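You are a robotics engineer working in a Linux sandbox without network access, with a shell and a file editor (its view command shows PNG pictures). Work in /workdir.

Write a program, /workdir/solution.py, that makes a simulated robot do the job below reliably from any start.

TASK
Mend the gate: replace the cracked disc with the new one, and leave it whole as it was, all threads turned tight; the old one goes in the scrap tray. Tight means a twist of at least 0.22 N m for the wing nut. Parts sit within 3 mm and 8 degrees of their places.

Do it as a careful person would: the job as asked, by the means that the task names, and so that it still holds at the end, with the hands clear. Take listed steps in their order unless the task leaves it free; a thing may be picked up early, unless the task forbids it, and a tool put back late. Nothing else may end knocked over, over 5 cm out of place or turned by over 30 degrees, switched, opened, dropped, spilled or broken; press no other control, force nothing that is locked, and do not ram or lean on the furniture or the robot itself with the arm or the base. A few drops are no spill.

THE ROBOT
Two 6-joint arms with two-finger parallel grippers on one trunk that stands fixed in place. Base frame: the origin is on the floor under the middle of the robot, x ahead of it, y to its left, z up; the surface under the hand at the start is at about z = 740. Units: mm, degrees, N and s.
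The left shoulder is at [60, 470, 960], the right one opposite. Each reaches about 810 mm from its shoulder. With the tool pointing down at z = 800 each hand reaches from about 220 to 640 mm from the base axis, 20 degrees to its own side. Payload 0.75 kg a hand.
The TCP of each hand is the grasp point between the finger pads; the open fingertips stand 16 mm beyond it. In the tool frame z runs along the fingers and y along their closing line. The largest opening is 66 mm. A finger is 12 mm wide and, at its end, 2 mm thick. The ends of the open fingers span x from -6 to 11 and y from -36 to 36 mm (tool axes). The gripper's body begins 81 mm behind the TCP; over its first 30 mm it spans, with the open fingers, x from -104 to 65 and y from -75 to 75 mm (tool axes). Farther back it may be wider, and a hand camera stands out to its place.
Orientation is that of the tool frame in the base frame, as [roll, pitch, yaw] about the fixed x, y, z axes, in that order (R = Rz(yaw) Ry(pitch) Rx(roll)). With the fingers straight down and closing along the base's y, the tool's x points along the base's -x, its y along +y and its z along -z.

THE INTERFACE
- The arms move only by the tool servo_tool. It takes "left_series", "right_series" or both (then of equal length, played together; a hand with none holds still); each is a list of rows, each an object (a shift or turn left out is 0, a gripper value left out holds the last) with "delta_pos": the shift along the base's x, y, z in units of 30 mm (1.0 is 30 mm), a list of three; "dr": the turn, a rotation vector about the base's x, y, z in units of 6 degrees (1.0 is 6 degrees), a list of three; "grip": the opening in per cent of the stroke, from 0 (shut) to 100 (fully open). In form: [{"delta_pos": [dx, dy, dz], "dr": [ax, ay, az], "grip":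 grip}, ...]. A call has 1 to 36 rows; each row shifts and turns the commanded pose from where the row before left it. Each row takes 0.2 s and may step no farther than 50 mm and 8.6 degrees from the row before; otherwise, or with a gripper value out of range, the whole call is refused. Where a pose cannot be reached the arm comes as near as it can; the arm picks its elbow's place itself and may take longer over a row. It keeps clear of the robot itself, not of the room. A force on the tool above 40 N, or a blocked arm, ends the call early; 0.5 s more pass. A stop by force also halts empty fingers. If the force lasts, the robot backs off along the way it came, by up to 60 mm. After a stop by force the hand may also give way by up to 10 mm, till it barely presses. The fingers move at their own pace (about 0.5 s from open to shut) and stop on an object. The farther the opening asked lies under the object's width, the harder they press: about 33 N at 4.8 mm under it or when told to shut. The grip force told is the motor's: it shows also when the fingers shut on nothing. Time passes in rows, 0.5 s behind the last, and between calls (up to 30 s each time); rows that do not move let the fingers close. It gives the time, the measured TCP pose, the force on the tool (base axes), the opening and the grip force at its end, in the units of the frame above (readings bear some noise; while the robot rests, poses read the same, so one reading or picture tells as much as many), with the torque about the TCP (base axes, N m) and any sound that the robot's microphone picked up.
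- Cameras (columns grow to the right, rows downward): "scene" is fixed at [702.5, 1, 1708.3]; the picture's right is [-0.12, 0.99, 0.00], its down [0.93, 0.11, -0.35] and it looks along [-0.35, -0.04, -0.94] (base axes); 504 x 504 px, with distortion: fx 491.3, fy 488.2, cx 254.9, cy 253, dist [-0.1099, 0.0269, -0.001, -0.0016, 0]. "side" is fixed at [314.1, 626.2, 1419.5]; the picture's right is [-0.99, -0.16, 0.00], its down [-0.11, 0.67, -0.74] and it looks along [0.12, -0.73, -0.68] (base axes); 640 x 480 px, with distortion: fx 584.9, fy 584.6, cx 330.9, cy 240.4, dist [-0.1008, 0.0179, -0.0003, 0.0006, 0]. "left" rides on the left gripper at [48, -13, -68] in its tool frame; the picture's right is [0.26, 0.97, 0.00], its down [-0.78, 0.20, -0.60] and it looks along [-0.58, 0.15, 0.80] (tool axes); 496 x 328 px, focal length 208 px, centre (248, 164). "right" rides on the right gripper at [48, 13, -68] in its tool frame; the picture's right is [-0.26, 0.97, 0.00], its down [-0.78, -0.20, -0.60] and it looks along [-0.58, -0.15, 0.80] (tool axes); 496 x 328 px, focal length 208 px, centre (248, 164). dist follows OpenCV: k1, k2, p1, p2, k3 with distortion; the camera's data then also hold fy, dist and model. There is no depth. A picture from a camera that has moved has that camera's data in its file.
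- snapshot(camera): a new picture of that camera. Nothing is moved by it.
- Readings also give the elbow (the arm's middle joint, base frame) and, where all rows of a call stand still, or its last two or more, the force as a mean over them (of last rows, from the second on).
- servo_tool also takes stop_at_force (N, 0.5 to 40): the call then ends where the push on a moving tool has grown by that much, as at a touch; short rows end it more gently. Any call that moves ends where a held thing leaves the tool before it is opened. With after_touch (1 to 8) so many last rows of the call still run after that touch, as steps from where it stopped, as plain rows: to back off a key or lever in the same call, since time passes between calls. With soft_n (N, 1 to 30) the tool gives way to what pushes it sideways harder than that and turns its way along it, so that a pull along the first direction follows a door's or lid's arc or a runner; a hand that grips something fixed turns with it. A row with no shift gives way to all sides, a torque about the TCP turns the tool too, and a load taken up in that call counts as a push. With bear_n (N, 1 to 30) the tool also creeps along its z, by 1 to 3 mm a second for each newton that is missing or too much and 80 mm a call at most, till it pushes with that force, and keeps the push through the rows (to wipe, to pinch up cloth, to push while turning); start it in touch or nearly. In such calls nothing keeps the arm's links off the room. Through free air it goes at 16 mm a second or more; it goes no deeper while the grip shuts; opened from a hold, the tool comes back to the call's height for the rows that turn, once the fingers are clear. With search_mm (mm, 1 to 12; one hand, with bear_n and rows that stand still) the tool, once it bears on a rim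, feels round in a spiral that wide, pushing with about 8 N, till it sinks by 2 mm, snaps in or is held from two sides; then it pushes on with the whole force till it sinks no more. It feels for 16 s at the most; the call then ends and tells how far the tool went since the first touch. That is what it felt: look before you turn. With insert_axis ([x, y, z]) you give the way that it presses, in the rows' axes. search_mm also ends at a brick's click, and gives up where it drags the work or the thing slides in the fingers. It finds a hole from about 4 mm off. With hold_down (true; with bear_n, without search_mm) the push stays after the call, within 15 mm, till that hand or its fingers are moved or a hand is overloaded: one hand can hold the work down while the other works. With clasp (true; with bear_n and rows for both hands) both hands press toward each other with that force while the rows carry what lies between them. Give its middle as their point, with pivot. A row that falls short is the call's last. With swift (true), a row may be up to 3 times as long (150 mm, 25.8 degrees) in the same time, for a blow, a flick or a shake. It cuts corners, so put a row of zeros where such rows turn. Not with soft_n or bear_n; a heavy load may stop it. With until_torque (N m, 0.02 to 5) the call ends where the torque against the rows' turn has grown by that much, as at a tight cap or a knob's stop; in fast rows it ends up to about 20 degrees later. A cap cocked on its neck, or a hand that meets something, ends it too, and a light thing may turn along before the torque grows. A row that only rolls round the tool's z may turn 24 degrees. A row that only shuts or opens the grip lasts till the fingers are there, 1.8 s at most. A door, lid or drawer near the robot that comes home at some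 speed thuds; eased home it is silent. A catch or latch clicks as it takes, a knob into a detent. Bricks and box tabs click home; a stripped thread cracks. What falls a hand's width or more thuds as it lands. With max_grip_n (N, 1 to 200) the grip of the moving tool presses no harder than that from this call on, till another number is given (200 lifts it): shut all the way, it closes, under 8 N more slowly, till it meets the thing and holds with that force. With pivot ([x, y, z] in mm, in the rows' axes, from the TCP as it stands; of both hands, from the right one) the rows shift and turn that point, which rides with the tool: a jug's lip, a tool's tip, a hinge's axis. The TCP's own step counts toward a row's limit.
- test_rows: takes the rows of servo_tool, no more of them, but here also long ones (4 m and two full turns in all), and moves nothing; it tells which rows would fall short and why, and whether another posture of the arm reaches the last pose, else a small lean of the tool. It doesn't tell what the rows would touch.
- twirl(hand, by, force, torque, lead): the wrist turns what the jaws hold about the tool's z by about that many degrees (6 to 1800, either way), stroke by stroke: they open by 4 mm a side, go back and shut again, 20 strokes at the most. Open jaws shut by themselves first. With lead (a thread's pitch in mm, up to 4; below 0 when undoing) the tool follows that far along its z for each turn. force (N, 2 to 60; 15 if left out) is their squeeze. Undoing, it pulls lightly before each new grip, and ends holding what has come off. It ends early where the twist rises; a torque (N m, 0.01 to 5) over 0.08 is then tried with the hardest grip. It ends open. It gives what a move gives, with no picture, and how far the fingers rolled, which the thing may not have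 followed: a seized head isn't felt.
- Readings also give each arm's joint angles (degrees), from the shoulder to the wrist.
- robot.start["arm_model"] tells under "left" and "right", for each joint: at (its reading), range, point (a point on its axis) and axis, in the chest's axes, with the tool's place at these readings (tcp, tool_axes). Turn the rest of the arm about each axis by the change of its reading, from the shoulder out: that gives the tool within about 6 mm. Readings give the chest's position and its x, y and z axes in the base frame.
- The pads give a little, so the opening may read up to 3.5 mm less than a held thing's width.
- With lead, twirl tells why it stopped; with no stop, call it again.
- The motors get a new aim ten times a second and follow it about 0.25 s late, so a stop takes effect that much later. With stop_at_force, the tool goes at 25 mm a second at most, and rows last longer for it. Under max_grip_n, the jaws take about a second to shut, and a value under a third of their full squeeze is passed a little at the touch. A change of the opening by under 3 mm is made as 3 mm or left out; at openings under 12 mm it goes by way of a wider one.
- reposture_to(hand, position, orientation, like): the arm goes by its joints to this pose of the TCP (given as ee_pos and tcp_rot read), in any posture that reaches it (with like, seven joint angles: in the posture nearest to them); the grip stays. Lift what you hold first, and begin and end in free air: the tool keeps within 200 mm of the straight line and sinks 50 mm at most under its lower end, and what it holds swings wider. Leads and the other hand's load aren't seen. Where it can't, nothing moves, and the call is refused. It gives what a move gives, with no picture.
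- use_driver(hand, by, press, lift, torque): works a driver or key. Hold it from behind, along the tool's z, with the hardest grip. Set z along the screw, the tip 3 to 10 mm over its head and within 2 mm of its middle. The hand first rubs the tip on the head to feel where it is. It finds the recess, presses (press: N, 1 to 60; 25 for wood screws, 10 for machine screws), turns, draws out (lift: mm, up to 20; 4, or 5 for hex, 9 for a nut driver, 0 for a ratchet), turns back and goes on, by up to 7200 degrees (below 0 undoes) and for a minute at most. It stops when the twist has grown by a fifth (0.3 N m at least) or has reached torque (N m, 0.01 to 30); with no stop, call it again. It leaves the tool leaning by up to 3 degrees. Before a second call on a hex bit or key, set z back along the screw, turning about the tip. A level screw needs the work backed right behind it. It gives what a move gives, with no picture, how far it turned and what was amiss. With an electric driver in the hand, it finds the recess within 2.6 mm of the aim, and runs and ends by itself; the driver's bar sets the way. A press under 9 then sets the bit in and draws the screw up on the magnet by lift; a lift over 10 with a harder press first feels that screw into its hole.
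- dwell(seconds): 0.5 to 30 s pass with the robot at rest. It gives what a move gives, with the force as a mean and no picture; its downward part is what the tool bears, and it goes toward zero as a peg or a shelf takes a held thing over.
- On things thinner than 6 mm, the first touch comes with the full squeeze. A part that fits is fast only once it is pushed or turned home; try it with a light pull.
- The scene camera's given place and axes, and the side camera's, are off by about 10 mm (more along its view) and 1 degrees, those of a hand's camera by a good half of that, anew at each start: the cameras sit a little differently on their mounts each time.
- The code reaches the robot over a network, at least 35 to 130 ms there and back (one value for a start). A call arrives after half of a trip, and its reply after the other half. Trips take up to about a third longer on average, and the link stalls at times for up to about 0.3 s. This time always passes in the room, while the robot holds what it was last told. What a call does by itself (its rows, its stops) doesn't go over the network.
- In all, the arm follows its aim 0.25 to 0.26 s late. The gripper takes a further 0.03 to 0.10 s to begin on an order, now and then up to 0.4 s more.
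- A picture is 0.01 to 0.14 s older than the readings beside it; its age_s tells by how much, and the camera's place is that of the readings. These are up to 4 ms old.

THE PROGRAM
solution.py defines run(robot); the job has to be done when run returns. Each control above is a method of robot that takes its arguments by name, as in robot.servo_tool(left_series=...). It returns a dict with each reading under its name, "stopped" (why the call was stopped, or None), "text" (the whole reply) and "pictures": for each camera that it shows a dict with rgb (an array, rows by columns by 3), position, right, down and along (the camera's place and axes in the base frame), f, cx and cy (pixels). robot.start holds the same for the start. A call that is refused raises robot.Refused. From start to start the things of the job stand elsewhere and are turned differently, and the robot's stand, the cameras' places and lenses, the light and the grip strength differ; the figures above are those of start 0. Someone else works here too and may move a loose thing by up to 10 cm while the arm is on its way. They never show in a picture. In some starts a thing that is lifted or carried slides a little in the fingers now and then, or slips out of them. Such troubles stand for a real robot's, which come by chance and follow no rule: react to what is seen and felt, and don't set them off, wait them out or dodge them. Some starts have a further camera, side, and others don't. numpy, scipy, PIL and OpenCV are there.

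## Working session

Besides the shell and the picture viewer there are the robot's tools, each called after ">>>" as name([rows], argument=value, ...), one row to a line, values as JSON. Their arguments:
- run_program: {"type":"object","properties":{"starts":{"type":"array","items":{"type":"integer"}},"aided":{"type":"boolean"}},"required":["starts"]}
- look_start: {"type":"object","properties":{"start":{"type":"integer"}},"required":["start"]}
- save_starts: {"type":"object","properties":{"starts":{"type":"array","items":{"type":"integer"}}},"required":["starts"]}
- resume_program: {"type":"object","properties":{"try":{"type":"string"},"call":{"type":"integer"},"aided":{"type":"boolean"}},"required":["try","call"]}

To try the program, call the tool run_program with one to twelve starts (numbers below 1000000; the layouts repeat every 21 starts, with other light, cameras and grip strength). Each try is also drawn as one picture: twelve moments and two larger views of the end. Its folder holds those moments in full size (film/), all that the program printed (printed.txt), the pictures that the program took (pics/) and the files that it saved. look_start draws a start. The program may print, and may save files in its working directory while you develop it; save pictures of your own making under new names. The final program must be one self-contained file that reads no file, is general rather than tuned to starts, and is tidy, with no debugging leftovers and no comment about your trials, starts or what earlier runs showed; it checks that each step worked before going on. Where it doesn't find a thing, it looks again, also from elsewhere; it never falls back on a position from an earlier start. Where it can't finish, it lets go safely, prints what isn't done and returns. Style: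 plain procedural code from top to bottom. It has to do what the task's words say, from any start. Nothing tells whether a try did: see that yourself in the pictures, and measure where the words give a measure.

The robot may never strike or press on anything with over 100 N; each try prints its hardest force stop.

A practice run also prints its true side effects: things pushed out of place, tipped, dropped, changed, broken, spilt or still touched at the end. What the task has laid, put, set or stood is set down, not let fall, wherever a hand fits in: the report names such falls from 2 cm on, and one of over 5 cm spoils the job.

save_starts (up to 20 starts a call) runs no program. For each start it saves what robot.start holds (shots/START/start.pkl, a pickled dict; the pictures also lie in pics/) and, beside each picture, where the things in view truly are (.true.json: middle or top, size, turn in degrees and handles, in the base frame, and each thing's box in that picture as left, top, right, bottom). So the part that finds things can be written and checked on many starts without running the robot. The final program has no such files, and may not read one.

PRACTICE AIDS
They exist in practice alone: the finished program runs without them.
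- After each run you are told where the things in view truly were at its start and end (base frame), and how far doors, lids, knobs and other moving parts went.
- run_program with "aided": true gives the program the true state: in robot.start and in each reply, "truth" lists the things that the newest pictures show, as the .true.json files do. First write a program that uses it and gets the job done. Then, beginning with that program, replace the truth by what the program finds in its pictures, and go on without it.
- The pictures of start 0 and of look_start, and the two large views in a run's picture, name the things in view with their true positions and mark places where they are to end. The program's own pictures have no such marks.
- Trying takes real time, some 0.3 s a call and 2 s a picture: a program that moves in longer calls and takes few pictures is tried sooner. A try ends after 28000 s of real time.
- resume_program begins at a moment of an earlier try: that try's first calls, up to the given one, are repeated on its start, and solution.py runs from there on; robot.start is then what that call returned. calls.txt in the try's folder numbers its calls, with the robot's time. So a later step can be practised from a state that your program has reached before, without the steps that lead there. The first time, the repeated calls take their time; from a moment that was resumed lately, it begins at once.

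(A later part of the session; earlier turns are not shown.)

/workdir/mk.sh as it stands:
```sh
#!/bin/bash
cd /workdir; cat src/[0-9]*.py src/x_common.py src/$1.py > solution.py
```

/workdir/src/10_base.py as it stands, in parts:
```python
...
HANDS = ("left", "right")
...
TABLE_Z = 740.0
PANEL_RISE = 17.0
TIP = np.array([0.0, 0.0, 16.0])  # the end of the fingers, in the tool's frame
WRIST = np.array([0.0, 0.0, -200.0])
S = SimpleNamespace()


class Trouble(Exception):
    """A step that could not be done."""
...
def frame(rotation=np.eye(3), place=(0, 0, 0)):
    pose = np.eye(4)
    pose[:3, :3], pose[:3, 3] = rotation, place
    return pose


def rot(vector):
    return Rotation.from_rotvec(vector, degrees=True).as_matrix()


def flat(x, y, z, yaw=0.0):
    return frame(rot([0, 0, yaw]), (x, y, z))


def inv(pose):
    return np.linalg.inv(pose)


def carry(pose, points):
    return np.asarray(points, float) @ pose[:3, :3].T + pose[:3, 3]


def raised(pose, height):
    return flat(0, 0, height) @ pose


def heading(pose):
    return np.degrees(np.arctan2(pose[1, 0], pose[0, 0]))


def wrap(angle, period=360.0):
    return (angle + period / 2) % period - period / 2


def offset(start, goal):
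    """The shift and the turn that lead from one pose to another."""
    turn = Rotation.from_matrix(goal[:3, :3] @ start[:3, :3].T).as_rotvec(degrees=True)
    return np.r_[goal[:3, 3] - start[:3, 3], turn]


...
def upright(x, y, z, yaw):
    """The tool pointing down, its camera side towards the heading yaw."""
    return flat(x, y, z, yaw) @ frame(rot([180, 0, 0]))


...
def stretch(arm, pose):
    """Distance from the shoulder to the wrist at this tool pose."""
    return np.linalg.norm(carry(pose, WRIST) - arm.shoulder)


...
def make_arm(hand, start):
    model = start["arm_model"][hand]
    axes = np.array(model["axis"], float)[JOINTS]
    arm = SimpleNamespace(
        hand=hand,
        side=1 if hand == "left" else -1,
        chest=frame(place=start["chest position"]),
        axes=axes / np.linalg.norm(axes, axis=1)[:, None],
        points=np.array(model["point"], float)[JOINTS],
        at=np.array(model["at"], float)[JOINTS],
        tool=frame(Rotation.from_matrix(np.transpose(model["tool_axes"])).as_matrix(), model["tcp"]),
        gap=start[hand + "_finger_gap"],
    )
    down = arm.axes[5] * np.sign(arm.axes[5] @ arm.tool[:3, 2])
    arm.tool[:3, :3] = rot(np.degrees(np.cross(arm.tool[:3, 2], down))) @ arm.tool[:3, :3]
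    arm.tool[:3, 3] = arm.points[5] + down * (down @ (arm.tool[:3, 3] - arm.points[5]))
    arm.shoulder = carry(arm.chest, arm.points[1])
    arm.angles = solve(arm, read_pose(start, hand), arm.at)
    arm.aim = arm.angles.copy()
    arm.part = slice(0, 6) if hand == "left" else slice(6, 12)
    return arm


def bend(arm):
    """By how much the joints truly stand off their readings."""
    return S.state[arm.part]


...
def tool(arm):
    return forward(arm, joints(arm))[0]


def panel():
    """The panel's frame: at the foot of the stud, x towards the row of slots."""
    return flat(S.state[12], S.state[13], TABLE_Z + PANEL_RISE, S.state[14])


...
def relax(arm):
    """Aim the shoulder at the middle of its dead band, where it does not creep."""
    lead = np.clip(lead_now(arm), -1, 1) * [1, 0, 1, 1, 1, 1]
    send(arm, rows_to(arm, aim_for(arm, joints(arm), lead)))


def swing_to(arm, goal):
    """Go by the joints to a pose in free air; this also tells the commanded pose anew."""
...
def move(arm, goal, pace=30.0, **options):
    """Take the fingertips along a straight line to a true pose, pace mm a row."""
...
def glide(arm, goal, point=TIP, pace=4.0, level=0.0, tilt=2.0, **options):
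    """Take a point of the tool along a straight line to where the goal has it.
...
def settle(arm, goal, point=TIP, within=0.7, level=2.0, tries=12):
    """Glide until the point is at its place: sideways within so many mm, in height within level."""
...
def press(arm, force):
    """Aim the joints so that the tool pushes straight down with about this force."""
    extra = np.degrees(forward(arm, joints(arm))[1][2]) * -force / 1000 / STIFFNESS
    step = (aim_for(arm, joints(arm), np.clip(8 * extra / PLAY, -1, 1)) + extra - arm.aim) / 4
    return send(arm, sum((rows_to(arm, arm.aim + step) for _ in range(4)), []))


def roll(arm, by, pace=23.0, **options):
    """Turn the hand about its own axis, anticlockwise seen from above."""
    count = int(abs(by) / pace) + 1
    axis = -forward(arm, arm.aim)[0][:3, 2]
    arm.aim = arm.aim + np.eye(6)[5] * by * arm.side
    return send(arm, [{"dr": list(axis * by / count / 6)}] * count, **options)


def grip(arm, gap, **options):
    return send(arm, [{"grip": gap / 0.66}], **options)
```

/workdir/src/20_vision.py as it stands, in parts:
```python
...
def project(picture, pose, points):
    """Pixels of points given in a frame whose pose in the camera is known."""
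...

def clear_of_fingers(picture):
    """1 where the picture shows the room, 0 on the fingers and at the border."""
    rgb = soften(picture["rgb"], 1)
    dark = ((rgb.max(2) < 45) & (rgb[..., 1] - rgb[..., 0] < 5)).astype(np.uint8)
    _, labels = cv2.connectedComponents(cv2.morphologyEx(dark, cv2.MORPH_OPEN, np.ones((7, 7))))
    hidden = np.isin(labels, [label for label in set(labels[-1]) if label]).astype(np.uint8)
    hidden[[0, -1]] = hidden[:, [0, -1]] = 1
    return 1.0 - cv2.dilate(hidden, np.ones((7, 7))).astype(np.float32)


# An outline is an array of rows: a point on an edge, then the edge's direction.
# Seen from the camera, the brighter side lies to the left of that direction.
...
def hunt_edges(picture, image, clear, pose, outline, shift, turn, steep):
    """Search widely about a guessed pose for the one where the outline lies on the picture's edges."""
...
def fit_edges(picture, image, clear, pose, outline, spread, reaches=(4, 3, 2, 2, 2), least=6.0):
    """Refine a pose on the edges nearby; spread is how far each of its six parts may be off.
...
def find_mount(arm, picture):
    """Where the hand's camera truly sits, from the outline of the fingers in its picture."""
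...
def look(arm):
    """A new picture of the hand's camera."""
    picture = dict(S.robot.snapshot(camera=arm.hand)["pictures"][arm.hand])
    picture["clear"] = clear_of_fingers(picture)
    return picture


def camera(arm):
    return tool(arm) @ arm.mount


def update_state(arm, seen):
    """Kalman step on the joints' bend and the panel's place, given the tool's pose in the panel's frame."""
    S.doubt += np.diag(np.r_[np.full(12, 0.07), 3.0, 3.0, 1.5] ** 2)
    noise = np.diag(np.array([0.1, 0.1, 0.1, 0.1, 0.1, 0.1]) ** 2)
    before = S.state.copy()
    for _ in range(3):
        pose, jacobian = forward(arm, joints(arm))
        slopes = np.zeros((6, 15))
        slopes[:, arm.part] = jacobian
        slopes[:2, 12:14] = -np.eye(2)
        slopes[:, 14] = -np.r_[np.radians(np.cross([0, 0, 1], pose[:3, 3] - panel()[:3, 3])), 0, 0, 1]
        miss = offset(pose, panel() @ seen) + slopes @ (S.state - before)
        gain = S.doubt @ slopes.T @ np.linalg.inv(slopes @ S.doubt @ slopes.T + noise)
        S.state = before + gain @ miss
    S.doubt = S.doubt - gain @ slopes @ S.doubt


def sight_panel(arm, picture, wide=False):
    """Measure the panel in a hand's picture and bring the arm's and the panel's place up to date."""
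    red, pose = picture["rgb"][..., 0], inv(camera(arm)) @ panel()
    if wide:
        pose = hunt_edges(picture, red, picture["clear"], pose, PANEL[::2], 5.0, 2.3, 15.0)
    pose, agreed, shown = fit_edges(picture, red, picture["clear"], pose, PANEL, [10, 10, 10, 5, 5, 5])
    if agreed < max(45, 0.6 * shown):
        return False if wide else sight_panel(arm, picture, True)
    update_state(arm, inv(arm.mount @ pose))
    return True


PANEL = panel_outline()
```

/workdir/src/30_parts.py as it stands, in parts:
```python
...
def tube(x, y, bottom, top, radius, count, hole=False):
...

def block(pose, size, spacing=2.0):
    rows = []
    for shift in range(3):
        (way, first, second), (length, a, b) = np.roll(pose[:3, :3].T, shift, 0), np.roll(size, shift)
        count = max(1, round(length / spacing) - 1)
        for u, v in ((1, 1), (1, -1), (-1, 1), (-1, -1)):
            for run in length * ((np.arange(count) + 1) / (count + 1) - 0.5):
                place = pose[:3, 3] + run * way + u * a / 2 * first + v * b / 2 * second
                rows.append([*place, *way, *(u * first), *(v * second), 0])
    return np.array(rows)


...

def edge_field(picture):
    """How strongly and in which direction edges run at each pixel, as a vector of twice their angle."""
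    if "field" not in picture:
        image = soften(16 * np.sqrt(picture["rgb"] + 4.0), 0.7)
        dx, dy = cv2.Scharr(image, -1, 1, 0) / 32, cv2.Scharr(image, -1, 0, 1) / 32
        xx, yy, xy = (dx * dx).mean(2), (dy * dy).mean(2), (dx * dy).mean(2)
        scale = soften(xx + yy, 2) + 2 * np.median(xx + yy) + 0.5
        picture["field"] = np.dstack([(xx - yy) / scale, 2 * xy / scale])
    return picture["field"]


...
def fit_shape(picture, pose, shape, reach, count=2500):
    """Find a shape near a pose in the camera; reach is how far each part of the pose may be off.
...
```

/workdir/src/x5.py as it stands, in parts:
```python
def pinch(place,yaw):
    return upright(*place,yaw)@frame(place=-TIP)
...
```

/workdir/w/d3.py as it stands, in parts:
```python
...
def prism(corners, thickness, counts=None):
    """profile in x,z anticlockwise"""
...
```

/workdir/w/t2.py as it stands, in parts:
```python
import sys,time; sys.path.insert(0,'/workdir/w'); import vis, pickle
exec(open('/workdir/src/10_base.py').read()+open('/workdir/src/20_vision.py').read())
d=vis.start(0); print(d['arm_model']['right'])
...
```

View /workdir/w/m.png

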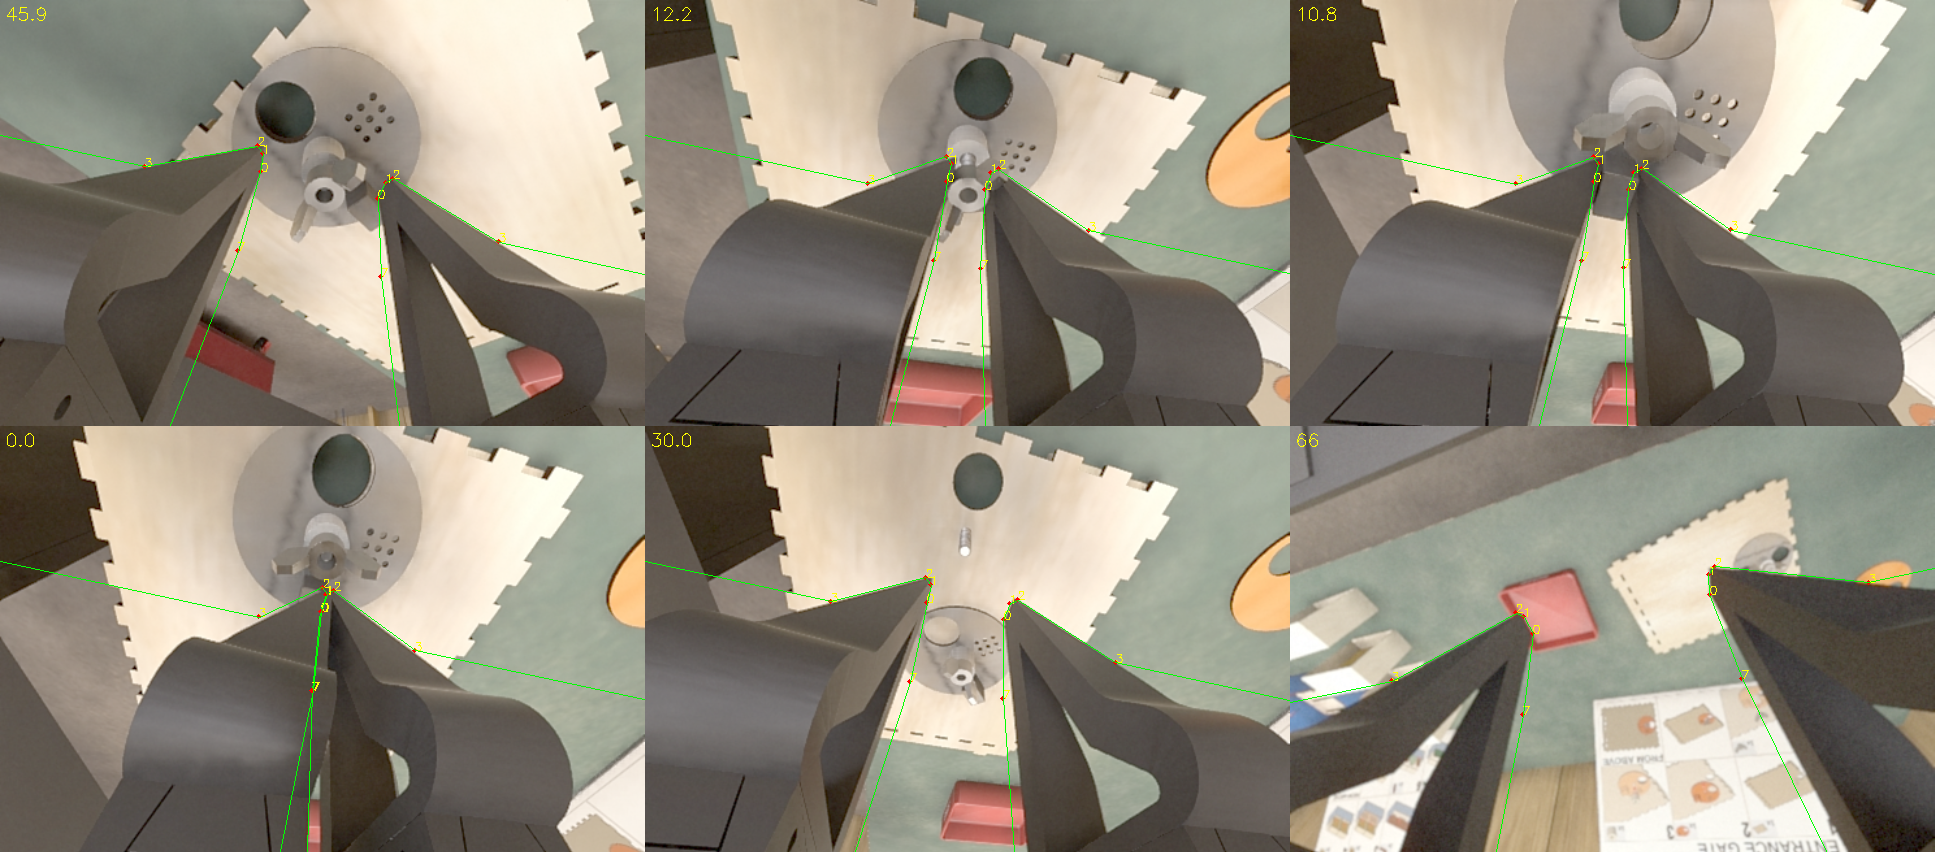

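```bash
cd /workdir; python - <<'E'
s=open('src/20_vision.py').read()
a=s.index("def clear_of_fingers"); b=s.index("# An outline is")
s=s[:a]+'''def clear_view(arm, picture):
    """1 where a hand's picture shows the room, 0 on the fingers and at the border."""
    hidden = np.zeros(picture["rgb"].shape[:2], np.uint8)
    finger = FINGER + [0, arm.gap / 2 + (4.0 if arm.part else 0.0), 0]
    for side in (1, -1):
        cv2.fillPoly(hidden, [np.int32(np.round(project(picture, inv(arm.mount), finger * [1, side, 1])))], 1)
    hidden[[0, -1]] = hidden[:, [0, -1]] = 1
    return 1.0 - cv2.dilate(hidden, np.ones((5, 5))).astype(np.float32)


'''+s[b:]
s=s.replace('picture["clear"] = clear_of_fingers(picture)','picture["clear"] = clear_view(arm, picture)')
s=s.replace("slopes[:, arm.part]","slopes[:, arm.span]")
s=s.replace('''    before = S.state.copy()
''','''    before, stood = S.state.copy(), panel()
''').replace('''    S.doubt = S.doubt - gain @ slopes @ S.doubt
''','''    S.doubt = S.doubt - gain @ slopes @ S.doubt
    for part in S.parts:
        if part.pose[2, 3] > TABLE_Z + PANEL_RISE / 2:
            part.pose = panel() @ inv(stood) @ part.pose
''')
s=s.replace('''    red, pose = picture["rgb"][..., 0], inv(camera(arm)) @ panel()
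    if wide:
        pose = hunt_edges(picture, red, picture["clear"], pose, PANEL[::2], 5.0, 2.3, 15.0)
    pose, agreed, shown = fit_edges(picture, red, picture["clear"], pose, PANEL, [10, 10, 10, 5, 5, 5])
''','''    red, clear, pose = picture["rgb"][..., 0], picture["clear"].copy(), inv(camera(arm)) @ panel()
    if arm.part:
        pixels = project(picture, inv(arm.mount) @ arm.held, arm.part.shape[:, :3])
        cv2.fillConvexPoly(clear, cv2.convexHull(np.int32(pixels)), 0)
    if wide:
        pose = hunt_edges(picture, red, clear, pose, PANEL[::2], 5.0, 2.3, 15.0)
    pose, agreed, shown = fit_edges(picture, red, clear, pose, PANEL, [10, 10, 10, 5, 5, 5])
    S.fit = agreed, shown
''')
open('src/20_vision.py','w').write(s)

s=open('src/10_base.py').read()
s=s.replace("arm.part = slice(0, 6)","arm.span = slice(0, 6)").replace("S.state[arm.part]","S.state[arm.span]")
s=s.replace('''        gap=start[hand + "_finger_gap"],
''','''        gap=start[hand + "_finger_gap"],
        part=None,
''')
s=s.replace('''WRIST = np.array([0.0, 0.0, -200.0])
''','''WRIST = np.array([0.0, 0.0, -200.0])
FINGER = np.array([(-1.4, -0.2, 16), (6.1, -0.2, 16), (8.3, 2, 16), (17, 20.5, -27), (17, 150, -27),
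                   (-40, 150, -60), (-29, 4, -60), (-12, -0.2, -14)])  # a shut finger's outline for the camera
''').replace("PANEL_RISE = 17.0\n","PANEL_RISE = 17.0\nSTUD_TOP = 29.0  # above the panel\n")
open('src/10_base.py','w').write(s)

s=open('src/30_parts.py').read()
a=s.index("def block("); b=s.index("def edge_field")
s=s[:a]+'''def prism(profile, thickness, spacing):
    """A plate that stands on the x axis; its profile runs anticlockwise in x and z."""
    corners, side = np.insert(np.array(profile, float), 1, 0, axis=1), np.array([0.0, 1.0, 0.0])
    ways = np.roll(corners, -1, 0) - corners
    lengths = np.linalg.norm(ways, axis=1)
    ways /= lengths[:, None]
    outs, rows = np.cross(side, ways), []
    for k, corner in enumerate(corners):
        for sense in (1, -1):
            rows += [[*(corner + run * ways[k] + sense * side * thickness / 2), *ways[k], *(sense * side), *outs[k], 0]
                     for run in np.arange(spacing, lengths[k] - spacing / 2, spacing)]
            rows += [[*(corner + sense * run * side), *side, *outs[k], *outs[k - 1], 0]
                     for run in np.arange(spacing / 2, thickness / 2, spacing)]
    return np.array(rows)


def disc_shape():
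    vents = [tube(x, y, 0, 3, 1.5, 4, True) for x in (-6, 0, 6) for y in (18, 24, 30)]
    return np.vstack([tube(0, 0, 0, 3, 41, 72), tube(0, 0, 0, 3, 3.5, 12, True), tube(-24, 0, 0, 3, 12, 36, True),
                      prism([(19, 3), (37, 3), (37, 18), (19, 18)], 11, 3)] + vents)


def spacer_shape():
    return np.vstack([tube(0, 0, 0, 16, 9, 32), tube(0, 0, 0, 16, 3.6, 16, True)])


def nut_shape():
    wing = prism([(6.8, 0.3), (14.6, 5.3), (18, 14.8), (16.3, 20), (11, 19.7), (6.6, 10.4)], 3.2, 1.5)
    wing = wing[wing[:, 0] > 7]
    return np.vstack([tube(0, 0, 0, 10.2, 7, 28), tube(0, 0, 0, 10.2, 3.25, 20, True),
                      wing, wing * ([-1, -1, 1] * 4 + [1])])


'''+s[b:]
open('src/30_parts.py','w').write(s)
E
cat > src/40_steps.py <<'E'


# ---------------------------------------------------------------- handling a part

def make_part(name, shape, pose, pinch, width, seat, period):
    """pinch is where the fingertips take the part, width its width there, seat its height on the stud,
    period the turn after which it looks the same."""
    return SimpleNamespace(name=name, shape=shape, pose=pose, pinch=np.array(pinch, float), width=width, seat=seat,
                           period=period, top=shape[:, 2].max())


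def hold(part, way, lean=0.0):
    """The tool in the part's frame: its camera side towards the heading way, leaning about the closing line."""
    return upright(*part.pinch, way) @ frame(rot([0, lean, 0])) @ frame(place=-TIP - [2, 0, 0])


def on_panel(pose):
    return inv(panel()) @ pose


def home(arm, pose):
    """The tool's heading above this pose at which the wrist is not rolled."""
    return np.degrees(np.arctan2(*(arm.shoulder - pose[:3, 3])[1::-1]))


def spot(arm, part, picture, reach=6.0, turn=15.0, rise=1.5, tilt=1.0):
    """Measure a part that lies about where it is thought to."""
    pose, quality = fit_shape(picture, inv(camera(arm)) @ part.pose, part.shape,
                              [reach, reach, rise, tilt, tilt, min(turn, part.period / 2)])
    S.quality = quality
    if quality < LEAST_QUALITY:
        return False
    part.pose = camera(arm) @ pose
    return True


def check_hold(arm, picture):
    """Measure how the part sits in the fingers."""
    part = arm.part
    pose, quality = fit_shape(picture, inv(arm.mount) @ arm.held, part.shape, [3, 3, 3, 6, 6, min(12, part.period / 2)])
    S.quality, S.raw = quality, arm.mount @ pose
    if quality < LEAST_QUALITY:
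        return False
    change = offset(arm.held, arm.mount @ pose)
    share = 1.0 if np.linalg.norm(change[:3]) > 1.8 else 0.5
    arm.held = frame(rot(share * change[3:]) @ arm.held[:3, :3], arm.held[:3, 3] + share * change[:3])
    return True


def watch(arm):
    """Look at the panel, and at what is in the fingers."""
    picture = look(arm)
    if arm.part:
        check_hold(arm, picture)
    S.sighted = sight_panel(arm, picture)
    return picture


def carried(arm):
    return tool(arm) @ arm.held


def lift(arm, height):
    """Raise the tool straight up by at least so much."""
    goal = raised(tool(arm), height + 1.5)
    for attempt in range(5):
        glide(arm, goal, insist=2.0 if attempt else 1.0)
        if tool(arm)[2, 3] > goal[2, 3] - 4:
            return
    raise Trouble("the hand does not rise")


def take(arm, part, grasp):
    """From a little above, close the fingers on a part."""
    for height, within in ((part.top - part.pinch[2] + 6, 2.0), (0, 1.0), (0, 1.0)):
        settle(arm, raised(part.pose @ grasp, height), within=within, level=4.0 if height else 1.5)
        spot(arm, part, watch(arm), 4.0)
        miss = carry(part.pose @ grasp, TIP) - carry(tool(arm), TIP)
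        if np.abs(miss).max() < 1.6:
            break
    grip(arm, 0)
    arm.part, arm.held = part, inv(tool(arm)) @ part.pose
    arm.held[1, 3] -= carry(arm.held, part.pinch)[1]


def release(arm):
    part = arm.part
    part.pose, arm.part = carried(arm), None
    grip(arm, part.width + 16)


def set_down(arm, pose):
    """Lower the held part onto its place and let go."""
    point = arm.held[:3, 3]
    settle(arm, raised(pose, 8) @ inv(arm.held), point, within=3.0, level=4.0)
    for attempt in range(4):
        glide(arm, raised(pose, -2.0) @ inv(arm.held), point, insist=2.0 if attempt else 1.0)
        if carried(arm)[2, 3] < pose[2, 3] + 1.2:
            break
    release(arm)


def thread_on(arm, yaw):
    """Bring the held part's hole over the stud and slide it down to its seat."""
    def aim(place, height):
        return panel() @ flat(*place, height, yaw) @ inv(arm.held), arm.held[:3, 3]

    def where():
        return on_panel(carried(arm))[:3, 3]

    drift = np.zeros(2)
    for attempt in range(8):
        for _ in range(4):
            settle(arm, *aim(-drift, STUD_TOP + 4.5), within=0.5, level=1.6)
            watch(arm)
            if np.linalg.norm(where()[:2] + drift) < 0.8 and where()[2] < STUD_TOP + 7.5:
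                break
        start = where()[:2]
        glide(arm, *aim(start, STUD_TOP - 4), pace=2.5, tilt=4.0)
        watch(arm)
        drift = np.clip(0.4 * drift + 0.6 * (where()[:2] - start), -2.5, 2.5)
        for _ in range(3):
            if where()[2] < STUD_TOP - 2:
                return True
            glide(arm, *aim(-0.3 * where()[:2], STUD_TOP - 3.5), pace=1.5, tilt=4.0)
            watch(arm)
        if where()[2] < STUD_TOP - 2:
            return True
        lift(arm, STUD_TOP + 4 - where()[2])
    return False


LEAST_QUALITY = 0.55
E
cat > src/x_common.py <<'E'


import pickle, functools
np.set_printoptions(precision=2,suppress=True,linewidth=200,sign=' ',floatmode='fixed')
LOG=[]; TRACE=open('trace.txt','w')
def say(*a): print(*a,file=TRACE,flush=True)
def truths(r): return {t['name']:t for t in r.get('truth',[])}
def f1(v): return '['+' '.join('%.1f'%x for x in v)+']'
def pz(P): return f1(np.r_[P[:3,3],heading(P),np.degrees(np.arccos(min(1,abs(P[2,2]))))])
def extra(r):
    return ' '.join(l for l in r['text'].split('\n') if not l.startswith(('left_','right_','chest','time_s')) and 'allow' not in l and l.strip())[:200]
def tell(tag,arm):
    r=S.reply; h=arm.hand
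    say('%4.0f %-9s'%(r['time_s'],tag),h[0],f1(carry(inv(panel())@tool(arm),TIP)),'tilt',f1(np.degrees(tool(arm)[:2,2])),'yaw %.0f'%heading(inv(panel())@tool(arm)),'gap',arm.gap,'Fz',r[h+'_wrist_force'][2],'Tz',r[h+'_ft_torque'][2],'lag %.1f'%(arm.aim-arm.angles)[5],
        ('part '+pz(on_panel(carried(arm)))) if arm.part else '',getattr(S,'kept',''),r['stopped'] or '',extra(r)); S.kept=''
DEPTH=[0]
def traced(name,deep=False):
    fn=globals()[name]
    @functools.wraps(fn)
    def w(arm,*a,**k):
        DEPTH[0]+=1
        try: out=fn(arm,*a,**k)
        finally: DEPTH[0]-=1
        if DEPTH[0]==0 or VERBOSE: tell(' '*DEPTH[0]+name+(str(S.tries) if name=='settle' else ''),arm)
        return out
    globals()[name]=w
VERBOSE=False
for n in ('swing_to','move','glide','settle','press','roll','grip','lift'): traced(n)
def look(arm):
    r=S.robot.snapshot(camera=arm.hand); picture=dict(r['pictures'][arm.hand]); picture["clear"]=clear_view(arm,picture)
    S.T=truths(r)
    LOG.append(dict(tag='',pic=dict(picture,clear=picture['clear'].astype(np.uint8)),cam=camera(arm),tool=tool(arm),panel=panel(),truth=S.T,hand=arm.hand,gap=arm.gap,mount=arm.mount,held=arm.held if arm.part else None,part=arm.part.name if arm.part else None))
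    return picture
def tr(n):
    T=S.T
    return '%s %d %d %d y%d t%d'%(n[:3],*T[n]['centre'],T[n]['yaw'],T[n]['tilt']) if n in T else ''
_watch=watch
def watch(arm):
    p=_watch(arm); LOG[-1].update(cam=camera(arm),tool=tool(arm),panel=panel())
    say('       watch',len(LOG)-1,S.sighted,S.fit,f1(S.state[12:]),tr('nuc end panel'),*(('q%.2f'%S.quality,'raw',pz(S.raw),'at',pz(on_panel(carried(arm))),tr(arm.part.name)) if arm.part else ()))
    return p
_spot=spot
def spot(arm,part,picture,*a,**k):
    ok=_spot(arm,part,picture,*a,**k); say('       spot',part.name,'q%.2f'%S.quality,pz(on_panel(part.pose)),tr(part.name)); return ok
def begin(robot):
    d=robot.start; S.robot=robot; S.reply=d; t=truths(d)['cracked disc']; S.parts=[]
    S.arms=[make_arm(h,d) for h in HANDS]; S.state=np.r_[np.zeros(12),t['centre'][:2],t['yaw']]; S.doubt=np.diag(np.r_[[.5,.5,.5,2,2,3]*2,5,5,1]**2)
    for a in S.arms:
        p=dict(d['pictures'][a.hand]); a.mount,n=find_mount(a,p); p['clear']=clear_view(a,p); say(a.hand,n,sight_panel(a,p,True),bend(a))
    arm=min(S.arms,key=lambda a:stretch(a,upright(*panel()[:2,3],790,0)))
    other=S.arms[1-S.arms.index(arm)]
    swing_to(other,upright(380,other.side*430,1000,180)); swing_to(arm,upright(*tool(arm)[:3,3],180))
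    S.parts=[make_part('wing nut',nut_shape(),panel()@flat(0,0,19),(0,0,2),14,25,180),make_part('spacer',spacer_shape(),panel()@flat(0,0,3),(0,0,5),18,3,0),
             make_part('cracked disc',disc_shape(),panel(),(28,0,6),11,0,360)]
    return arm,other
def run(robot):
    try: experiment(robot)
    finally: pickle.dump(LOG,open('log.pkl','wb'))
def G(h,yaw,x=0,y=0): return upright(*carry(panel(),(x,y,h)),yaw)@frame(place=-TIP)
E
cat > src/x9.py <<'E'
def off_nut(arm,nut):
    mid=home(arm,panel())
    yaw=mid-60+wrap(heading(panel())-(mid-60),180)
    move(arm,G(70,yaw),gap=30); watch(arm); move(arm,G(48,yaw),12); relax(arm); spot(arm,nut,watch(arm))
    settle(arm,G(40,yaw),within=1.5,level=4); watch(arm)
    for k in range(14):
        settle(arm,G(21.5+min(k*.5,5.5),yaw),within=1.5)
        grip(arm,0)
        by=mid+90-yaw
        if k==0:
            press(arm,8); roll(arm,60,8); relax(arm); by-=60
        roll(arm,by); grip(arm,46); roll(arm,-180); yaw=mid-90
        nut.pose=panel()@flat(0,0,min(25,19+.5*(k+1)),yaw-20-heading(panel()))
        spot(arm,nut,watch(arm),2,30,2)
def experiment(robot):
    arm,other=begin(robot); nut,spacer,disc=S.parts
    off_nut(arm,nut)
    say('=== nut')
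    way=0 if abs(wrap(heading(nut.pose)-home(arm,panel())+90))<90 else 180
    take(arm,nut,hold(nut,way)); watch(arm); lift(arm,12); watch(arm)
    for k in range(4):
        say('=== insert',k)
        move(arm,panel()@flat(-10,-10*k,42,180+way)@inv(arm.held),10); relax(arm); watch(arm)
        ok=thread_on(arm,180+way); print('insert',ok)
        if k<3: lift(arm,12)
    release(arm); spot(arm,nut,watch(arm),2)
    say('=== tighten')
    mid=home(arm,panel()); yaw=mid+60+wrap(heading(nut.pose)-(mid+60),180)
    grip(arm,46); roll(arm,wrap(yaw-mid)-wrap(heading(tool(arm))-mid))
    for k in range(16):
        settle(arm,G(max(21.5,27-k*.5),yaw),within=1.5)
        grip(arm,0); press(arm,6)
        stop=roll(arm,mid-90-yaw,8,until_torque=0.3); relax(arm); grip(arm,46)
        nut.pose=panel()@flat(0,0,max(19,25-.5*(k+1)),heading(tool(arm))+20-heading(panel()))
        spot(arm,nut,watch(arm),2,30,3)
        if stop: break
        roll(arm,180); yaw=mid+90
    lift(arm,40); watch(arm); say(tr('wing nut'),tr('cracked disc'),tr('spacer'))
E
./mk.sh x9
```

```text
(no output)
```

>>> run_program(starts=[0], aided=true)

```text
start 0: the program ran to its end; ended at 245 s after 199 calls; force stops 0; side effects: none; picture: runs/017_start0/film.png
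truly, at the start (base frame, mm): nuc end panel middle [427.0, -33.0, 763.0], turned -95.0 degrees; new disc middle [547.0, 228.0, 749.0], turned -72.0 degrees; spacer middle [434.0, 48.0, 768.0], turned -95.0 degrees; wing nut middle [434.0, 48.0, 786.0], turned -95.0 degrees; cracked disc middle [434.0, 48.0, 766.0], turned -95.0 degrees; scrap top [425.0, -295.0, 744.0], turned -90.0 degrees; scrap tray middle [425.0, -295.0, 755.0], turned -90.0 degrees; entrance gate leaflet middle [745.0, -91.0, 873.0], turned -95.0 degrees
truly, at the end (base frame, mm): nuc end panel middle [523.0, -2.0, 763.0], turned -37.0 degrees; new disc middle [547.0, 228.0, 749.0], turned -72.0 degrees; spacer middle [458.0, 46.0, 768.0], turned -43.0 degrees; wing nut middle [458.0, 47.0, 791.0], turned 8.0 degrees; cracked disc middle [457.0, 47.0, 766.0], turned -37.0 degrees; scrap top [425.0, -295.0, 744.0], turned -90.0 degrees; scrap tray middle [425.0, -295.0, 755.0], turned -90.0 degrees; honey section middle [408.0, -669.0, 794.0], turned -91.0 degrees; honey section middle [320.0, -665.0, 794.0], turned -88.0 degrees; honey section middle [496.0, -665.0, 794.0], turned -89.0 degrees; entrance gate leaflet middle [763.0, -96.0, 873.0], turned -99.0 degrees; honey section middle [584.0, -669.0, 794.0], turned -92.0 degrees
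insert True
insert True
insert True
insert True
```

```bash
cd /workdir; cut -c1-190 runs/017_start0/trace.txt | awk '/=== nut/{f=1} f||NR<32' | head -150
```

```text
left 73 True [ 0.39  0.02 -0.01 -2.75 -0.17 -1.54]
right 75 True [ 0.44  0.07 -0.17 -1.33 -0.34 -2.33]
   2 swing_to  r [479.7 -10.3 224.8] tilt [-0.6 -0.1] yaw -85 gap 66.0 Fz 2.1 Tz -0.01 lag -0.0    
   3 swing_to  l [-59.6 -102.8 232.3] tilt [0.1 0.3] yaw -85 gap 66.0 Fz 2.5 Tz -0.03 lag 0.4    
   7 move      l [-2.3 -0.9 69.3] tilt [-0.3 0.4] yaw -180 gap 29.9 Fz -0.7 Tz 0.02 lag -0.1    
       watch 0 True (158, 158) [435.0 49.7 -95.4] nuc 427 -33 763 y-95 t0
   8 move      l [-0.3 -1.4 47.4] tilt [-0.3 -0.0] yaw 180 gap 29.9 Fz 3.5 Tz 0.03 lag -0.0    
       watch 1 True (151, 152) [435.2 49.8 -95.4] nuc 427 -33 763 y-95 t0
       spot wing nut q1.11 [-0.1 0.0 18.6 0.6 1.0] win 434 48 786 y-95 t0
  11 settle1   l [0.8 0.6 42.8] tilt [0.5 -0.6] yaw 180 gap 29.9 Fz 0.7 Tz 0.04 lag 0.2  (1,)  
       watch 2 True (144, 147) [434.8 49.5 -95.3] nuc 427 -33 763 y-95 t0
  14 settle1   l [-0.2 0.6 21.8] tilt [0.1 0.0] yaw -180 gap 29.9 Fz -1.2 Tz 0.0 lag 0.1  ()  
  15 grip      l [0.8 1.2 22.0] tilt [0.2 -0.2] yaw 180 gap 12.8 Fz 2.1 Tz 0.0 lag 0.2    
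  16 press     l [0.2 0.9 21.7] tilt [0.2 -0.1] yaw 180 gap 13.0 Fz 19.4 Tz -0.03 lag 0.0    
  18 roll      l [-0.3 0.4 19.5] tilt [0.1 0.0] yaw -121 gap 12.1 Fz 17.3 Tz -0.12 lag 0.5    
  21 roll      l [-1.6 -2.4 20.0] tilt [-0.3 0.3] yaw -44 gap 12.1 Fz -0.7 Tz -0.03 lag 0.6    
  22 grip      l [-1.5 -2.1 20.0] tilt [-0.3 0.3] yaw -44 gap 46.0 Fz 0.3 Tz -0.04 lag 0.2    
  24 roll      l [-1.0 -1.3 20.5] tilt [-0.1 0.1] yaw 137 gap 46.0 Fz 1.0 Tz 0.0 lag -0.7    
       watch 3 True (153, 155) [433.1 51.9 -94.4] nuc 426 -31 763 y-94 t0
       spot wing nut q1.34 [0.0 0.1 18.9 112.7 0.5] win 433 50 786 y18 t0
  24 settle0   l [1.1 0.5 20.7] tilt [-0.1 0.2] yaw 136 gap 46.0 Fz 1.0 Tz 0.0 lag -0.7    
  25 grip      l [0.8 0.5 20.7] tilt [-0.2 0.3] yaw 136 gap 12.1 Fz 1.2 Tz 0.06 lag -0.1    
  28 roll      l [-0.3 0.7 21.5] tilt [-0.1 0.5] yaw -45 gap 12.1 Fz -0.7 Tz -0.04 lag 0.7    
  29 grip      l [0.1 1.1 21.6] tilt [-0.1 0.4] yaw -44 gap 46.2 Fz 1.1 Tz -0.05 lag -0.0    
  31 roll      l [0.5 0.9 21.0] tilt [-0.1 0.2] yaw 136 gap 46.2 Fz 0.3 Tz 0.05 lag -0.3    
       watch 4 True (149, 153) [433.4 51.9 -94.0] nuc 428 -31 763 y-94 t0
       spot wing nut q1.31 [-0.0 0.2 19.5 111.6 0.5] win 433 50 787 y-162 t0
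  31 settle0   l [0.2 0.5 20.9] tilt [-0.1 0.2] yaw 136 gap 46.2 Fz 0.3 Tz 0.05 lag -0.3    
  32 grip      l [0.4 0.9 20.4] tilt [-0.1 0.2] yaw 135 gap 12.1 Fz 4.1 Tz 0.01 lag -0.1    
  35 roll      l [0.0 0.0 20.9] tilt [-0.2 0.4] yaw -46 gap 12.1 Fz 1.4 Tz -0.03 lag 0.9    
  36 grip      l [-0.2 0.5 22.2] tilt [-0.2 0.5] yaw -45 gap 46.0 Fz 0.2 Tz 0.01 lag 0.0    
=== nut
 128 settle1   l [2.1 -1.2 48.3] tilt [-0.7 1.6] yaw 112 gap 46.2 Fz -1.6 Tz 0.06 lag -0.2  (1,)  
       watch 17 False (29, 132) [434.9 50.3 -93.9] nuc 504 7 763 y-29 t0
       spot wing nut q1.12 [1.5 -0.2 24.5 111.8 0.5] win 434 47 792 y-161 t0
 132 settle2   l [2.1 -2.0 25.9] tilt [0.2 0.4] yaw 112 gap 46.2 Fz 1.1 Tz -0.04 lag 0.2  (1,)  
       watch 18 False (0, 71) [434.9 50.3 -93.9] nuc 504 7 763 y-29 t0
       spot wing nut q1.02 [1.6 -0.4 24.0 111.9 0.3] win 434 47 792 y-161 t0
 133 grip      l [2.2 -2.3 25.7] tilt [0.2 0.4] yaw 112 gap 12.8 Fz 3.1 Tz -0.03 lag 0.2    
       watch 19 False (14, 76) [434.9 50.3 -93.9] nuc 504 7 763 y-29 t0 q0.86 raw [3.4 -0.1 15.9 -1.1 2.4] at [0.9 0.8 25.8 112.8 2.6] win 434 47 792 y-161 t0
 135 lift      l [1.7 -3.0 36.6] tilt [-0.6 1.2] yaw 112 gap 12.8 Fz -2.5 Tz -0.01 lag -0.1 part [0.4 0.1 36.7 112.9 2.4] (1,)  
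       watch 20 False (15, 87) [434.9 50.3 -93.9] nuc 504 7 763 y-29 t0 q1.01 raw [2.0 0.1 17.8 -8.0 0.9] at [1.1 -1.1 34.8 119.9 1.8] win 433 47 803 y-154 t1
=== insert 0
 138 move      l [-7.7 1.0 44.8] tilt [0.2 -1.1] yaw 172 gap 12.8 Fz -3.1 Tz -0.03 lag 0.6 part [-9.6 1.4 43.0 179.7 0.2]   
       watch 21 False (19, 150) [434.9 50.3 -93.9] nuc 504 7 763 y-29 t0 q1.28 raw [1.2 0.5 18.7 -8.0 1.1] at [-9.7 1.2 41.5 180.0 1.1] win 436 59 810 y-94 t1
 146 settle5   l [2.2 -0.7 35.7] tilt [-0.0 0.2] yaw 172 gap 12.8 Fz 0.8 Tz 0.02 lag -0.2 part [0.7 -0.1 33.5 180.0 0.2] (1,)  
       watch 22 False (18, 133) [434.9 50.3 -93.9] nuc 504 7 763 y-29 t0 q1.04 raw [1.2 0.5 18.5 -8.3 0.9] at [0.8 -0.1 33.3 -179.9 0.4] win 434 48 801 y-94 t0
 147 settle1   l [1.4 -0.5 35.2] tilt [-0.1 0.4] yaw 172 gap 12.8 Fz -0.6 Tz -0.01 lag 0.3 part [0.1 0.1 32.8 -180.0 0.2] (1, 2)  
       watch 23 False (17, 129) [434.9 50.3 -93.9] nuc 504 7 763 y-29 t0 q0.97 raw [0.9 0.5 18.9 -8.2 2.2] at [0.3 0.1 32.6 -180.0 1.0] win 434 49 801 y-94 t0
 149 glide     l [1.5 1.3 29.9] tilt [1.1 0.3] yaw 172 gap 12.8 Fz 2.3 Tz 0.01 lag 0.6 part [0.4 2.0 27.3 179.8 1.2] (1,)  
       watch 24 False (16, 123) [434.9 50.3 -93.9] nuc 504 7 763 y-29 t0 q1.07 raw [2.3 0.1 17.2 -8.7 0.8] at [-0.7 1.7 28.8 -179.7 1.4] win 436 49 796 y-94 t1
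 151 glide     l [2.0 1.7 29.9] tilt [0.5 -0.6] yaw 171 gap 12.8 Fz 6.0 Tz -0.03 lag -0.3 part [-0.2 2.1 28.7 -179.9 0.3] (1,)  
       watch 25 False (17, 123) [434.9 50.3 -93.9] nuc 504 7 763 y-29 t0 q1.21 raw [1.5 0.3 18.1 -8.2 0.9] at [0.2 2.1 28.3 179.8 0.5] win 436 49 796 y-94 t1
 153 glide     l [2.2 1.7 30.0] tilt [0.9 -0.6] yaw 172 gap 12.8 Fz 4.2 Tz -0.02 lag 0.2 part [0.3 2.2 28.4 -179.9 0.8] (1,)  
       watch 26 False (21, 102) [434.9 50.3 -93.9] nuc 504 7 763 y-29 t0 q1.20 raw [1.4 0.4 18.4 -8.3 0.9] at [0.6 2.3 28.0 -180.0 1.3] win 436 48 796 y-94 t1
 155 glide     l [1.9 1.3 30.0] tilt [1.0 -0.7] yaw 172 gap 12.8 Fz 4.1 Tz 0.02 lag 0.2 part [0.4 1.9 28.0 -179.9 1.4] (1,)  
       watch 27 False (14, 123) [434.9 50.3 -93.9] nuc 504 7 763 y-29 t0 q1.21 raw [1.3 0.4 18.5 -8.2 1.0] at [0.5 1.9 27.8 -180.0 1.4] win 436 49 796 y-94 t2
 156 lift      l [0.7 0.5 34.7] tilt [0.7 -0.1] yaw 172 gap 12.8 Fz -2.4 Tz 0.02 lag 0.0 part [-0.7 1.1 32.4 -179.9 0.7] (1,)  
 161 settle5   l [2.1 -1.0 35.0] tilt [0.8 0.2] yaw 172 gap 12.8 Fz 0.0 Tz 0.0 lag 0.1 part [0.7 -0.5 32.8 -179.9 0.6] (1, 2)  
       watch 28 False (16, 137) [434.9 50.3 -93.9] nuc 504 7 763 y-29 t0 q1.09 raw [1.3 0.3 18.3 -8.7 1.0] at [0.8 -0.5 32.7 -179.7 0.6] win 433 48 801 y-94 t1
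 163 glide     l [3.7 -0.2 30.9] tilt [1.4 -0.3] yaw 171 gap 12.8 Fz 2.6 Tz 0.01 lag -0.1 part [2.4 0.4 28.6 179.9 1.4] (1,)  
       watch 29 False (17, 120) [434.9 50.3 -93.9] nuc 504 7 763 y-29 t0 q1.21 raw [1.3 0.4 18.3 -8.7 1.0] at [2.4 0.4 28.7 179.9 1.5] win 434 47 797 y-94 t2
 164 glide     l [0.2 -1.0 25.8] tilt [1.2 0.0] yaw 171 gap 12.8 Fz 4.5 Tz 0.02 lag 0.1 part [-1.1 -0.4 23.6 179.7 1.0] (1,)  
       watch 30 False (13, 140) [434.9 50.3 -93.9] nuc 504 10 763 y-30 t0 q1.27 raw [1.9 0.2 17.7 -9.9 1.3] at [-1.4 -0.5 23.8 -179.6 0.3] win 433 50 792 y-93 t0
 166 lift      l [-0.5 -0.6 39.1] tilt [0.4 0.8] yaw 171 gap 12.5 Fz -2.0 Tz 0.01 lag -0.1 part [-2.0 -0.1 37.1 -179.6 0.8] (1,)  
=== insert 1
 168 move      l [-7.9 -12.4 40.8] tilt [0.3 0.2] yaw 171 gap 12.3 Fz -5.3 Tz -0.05 lag 0.0 part [-9.5 -11.8 38.8 179.9 0.5]   
       watch 31 False (18, 139) [434.9 50.3 -93.9] nuc 497 30 775 y-23 t5 q0.89 raw [0.6 0.6 18.8 -16.8 0.5] at [-9.0 -12.0 38.0 -176.5 0.2] win 423 59 806 y-86 t5
 173 settle2   l [0.6 -0.5 35.7] tilt [0.3 0.5] yaw 167 gap 12.1 Fz -3.5 Tz -0.03 lag -0.3 part [-0.4 0.2 33.3 -179.8 0.3] (1,)  
       watch 32 False (25, 154) [434.9 50.3 -93.9] nuc 509 19 771 y-24 t3 q0.93 raw [0.4 0.7 19.9 -19.5 0.6] at [-0.0 0.2 32.5 -176.6 0.3] win 434 49 801 y-86 t3
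 175 glide     l [1.2 -0.4 29.6] tilt [0.7 -0.0] yaw 164 gap 12.1 Fz -0.8 Tz 0.02 lag -0.6 part [0.6 0.4 26.4 -179.6 0.3] (1,)  
       watch 33 False (26, 155) [434.9 50.3 -93.9] nuc 508 15 766 y-25 t2 q0.99 raw [0.6 0.3 19.0 -21.0 1.5] at [0.7 0.3 26.5 -177.2 0.6] win 434 49 795 y-89 t2
 177 lift      l [0.4 -1.1 40.3] tilt [-0.1 0.8] yaw 164 gap 12.1 Fz -3.5 Tz 0.04 lag 0.1 part [-0.1 -0.5 37.2 -177.4 1.0] (1,)  
=== insert 2
 179 move      l [-11.3 -22.1 40.4] tilt [0.8 1.0] yaw 162 gap 12.1 Fz -5.8 Tz 0.02 lag -0.5 part [-11.9 -21.4 37.3 -179.8 0.5]   
       watch 34 False (18, 150) [434.9 50.3 -93.9] nuc 485 27 776 y-28 t3 q0.94 raw [0.9 0.4 19.0 -20.5 0.8] at [-12.6 -22.1 37.0 -179.2 0.7] win 413 63 806 y-91 t3
 189 settle8   l [0.9 0.1 38.2] tilt [0.6 0.8] yaw 160 gap 12.1 Fz -3.9 Tz 0.02 lag -0.1 part [0.3 0.8 35.2 -179.9 0.6] (1, 2)  
       watch 35 False (25, 152) [434.9 50.3 -93.9] nuc 506 11 775 y-29 t3 q0.87 raw [0.0 0.7 20.8 -20.7 1.3] at [1.0 0.8 33.5 -178.8 0.4] win 435 49 804 y-92 t3
 192 settle2   l [-0.1 -0.7 38.9] tilt [0.5 1.2] yaw 159 gap 12.1 Fz -3.2 Tz -0.01 lag -0.1 part [0.1 -0.1 34.1 179.8 0.6] (1, 2)  
       watch 36 False (24, 157) [434.9 50.3 -93.9] nuc 505 11 775 y-30 t3 q0.94 raw [0.8 1.6 20.0 -21.2 3.3] at [-0.1 0.5 34.5 -179.9 1.7] win 434 50 804 y-93 t3
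 194 glide     l [0.0 -1.2 29.9] tilt [0.0 -0.1] yaw 159 gap 12.1 Fz -1.4 Tz 0.0 lag -0.4 part [0.1 0.0 25.5 180.0 1.4] (1,)  
       watch 37 False (21, 135) [434.9 50.3 -93.9] nuc 505 10 766 y-30 t1 q1.02 raw [0.6 0.5 19.3 -21.4 1.1] at [-0.1 -0.2 26.0 -179.8 0.9] win 435 50 795 y-93 t1
 196 lift      l [-1.5 -0.8 40.8] tilt [-0.8 0.7] yaw 159 gap 12.1 Fz -3.5 Tz 0.0 lag 0.0 part [-1.7 0.1 36.9 -179.8 0.6] (1,)  
=== insert 3
 198 move      l [-10.9 -31.8 42.1] tilt [-0.5 1.3] yaw 159 gap 12.1 Fz -4.6 Tz -0.01 lag 0.1 part [-11.1 -30.9 38.3 180.0 0.6]   
       watch 38 False (17, 126) [434.9 50.3 -93.9] nuc 473 24 776 y-30 t3 q0.88 raw [0.7 1.7 20.2 -22.0 3.3] at [-11.3 -31.4 37.3 -179.7 1.2] win 403 63 807 y-94 t3
 207 settle5   l [0.5 -0.7 38.6] tilt [-1.7 1.1] yaw 159 gap 12.1 Fz -2.7 Tz 0.03 lag -0.5 part [0.3 0.6 34.6 -179.8 0.1] (1, 2)  
       watch 39 False (20, 137) [434.9 50.3 -93.9] nuc 503 10 772 y-30 t2 q0.84 raw [1.2 -0.0 18.5 -22.1 2.0] at [-0.7 -0.3 36.1 -179.4 3.8] win 435 50 804 y-93 t2
 209 glide     l [-0.4 -1.5 26.2] tilt [0.4 2.0] yaw 158 gap 12.1 Fz 0.1 Tz -0.04 lag 0.1 part [-1.6 -1.0 23.8 -179.9 2.4] (1,)  
       watch 40 False (16, 91) [434.9 50.3 -93.9] nuc 504 10 763 y-30 t0 q1.20 raw [2.6 -0.4 16.7 -22.9 0.6] at [-3.0 -0.9 25.6 -179.1 2.2] win 433 51 792 y-93 t0
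 211 grip      l [-0.4 -1.5 26.4] tilt [0.6 2.2] yaw 158 gap 30.1 Fz -0.5 Tz -0.01 lag -0.0    
       watch 41 False (21, 143) [434.9 50.3 -93.9] nuc 504 10 763 y-30 t0
       spot wing nut q1.25 [-2.0 -0.7 24.2 -179.3 1.2] win 433 51 792 y-93 t0
=== tighten
 212 grip      l [0.0 -2.1 26.5] tilt [0.6 2.1] yaw 158 gap 46.2 Fz -0.6 Tz 0.02 lag -0.0    
 215 roll      l [-0.1 -2.8 28.3] tilt [0.4 2.3] yaw -0 gap 46.2 Fz -1.2 Tz -0.01 lag 0.7    
 216 settle1   l [0.9 -0.4 28.0] tilt [-0.5 0.8] yaw 1 gap 46.2 Fz 0.6 Tz -0.01 lag -0.6  (1, 2)  
 217 grip      l [0.9 -1.0 28.1] tilt [-0.7 0.6] yaw 1 gap 11.9 Fz 0.4 Tz 0.01 lag -0.3    
 218 press     l [1.3 -1.5 27.1] tilt [-0.8 0.5] yaw 1 gap 7.9 Fz 15.5 Tz -0.09 lag 0.1    
 225 roll      l [-7.2 7.6 26.5] tilt [0.2 0.7] yaw 137 gap 7.9 Fz 12.1 Tz 0.06 lag -0.7    
 227 grip      l [-7.4 6.8 26.0] tilt [0.1 0.7] yaw 137 gap 46.0 Fz -0.6 Tz -0.06 lag 0.1    
       watch 42 False (11, 160) [434.9 50.3 -93.9] nuc 505 7 763 y-31 t0
       spot wing nut q1.33 [0.7 1.1 22.6 136.1 1.1] win 436 49 791 y43 t0
 230 roll      l [-6.4 2.9 26.0] tilt [-0.3 1.2] yaw -44 gap 46.0 Fz -0.7 Tz -0.06 lag 0.3    
 232 settle2   l [-0.3 -0.5 25.4] tilt [-0.1 0.5] yaw -44 gap 46.0 Fz 0.2 Tz -0.01 lag -0.4  (1, 2)  
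 233 grip      l [1.6 0.2 24.9] tilt [0.1 0.0] yaw -45 gap 1.5 Fz -0.2 Tz 0.05 lag -0.1    
 234 press     l [1.0 -0.3 24.7] tilt [0.0 0.1] yaw -45 gap 1.5 Fz 13.2 Tz -0.03 lag 0.0    
 238 roll      l [-6.1 -5.2 9.2] tilt [-1.3 1.7] yaw -128 gap 0.0 Fz 0.3 Tz -0.02 lag 0.0   stopped in row 11 (left hand): the held thing left the tool; the commanded pose is now the measure
 240 grip      l [-6.0 -4.7 10.2] tilt [-1.2 1.7] yaw -128 gap 46.0 Fz -4.3 Tz 0.02 lag 0.0    
       watch 43 False (16, 83) [434.9 50.3 -93.9] nuc 523 -2 763 y-37 t0
       spot wing nut q0.35 [0.0 0.0 24.0 -108.3 0.0] win 458 47 791 y8 t0
 245 lift      l [-1.3 0.5 71.0] tilt [0.2 0.2] yaw -128 gap 46.0 Fz -5.1 Tz 0.02 lag -0.1  ()  
       watch 44 False (10, 119) [434.9 50.3 -93.9] nuc 523 -2 763 y-37 t0
win 458 47 791 y8 t0 cra 457 47 766 y-37 t0 spa 458 46 768 y-43 t0
```

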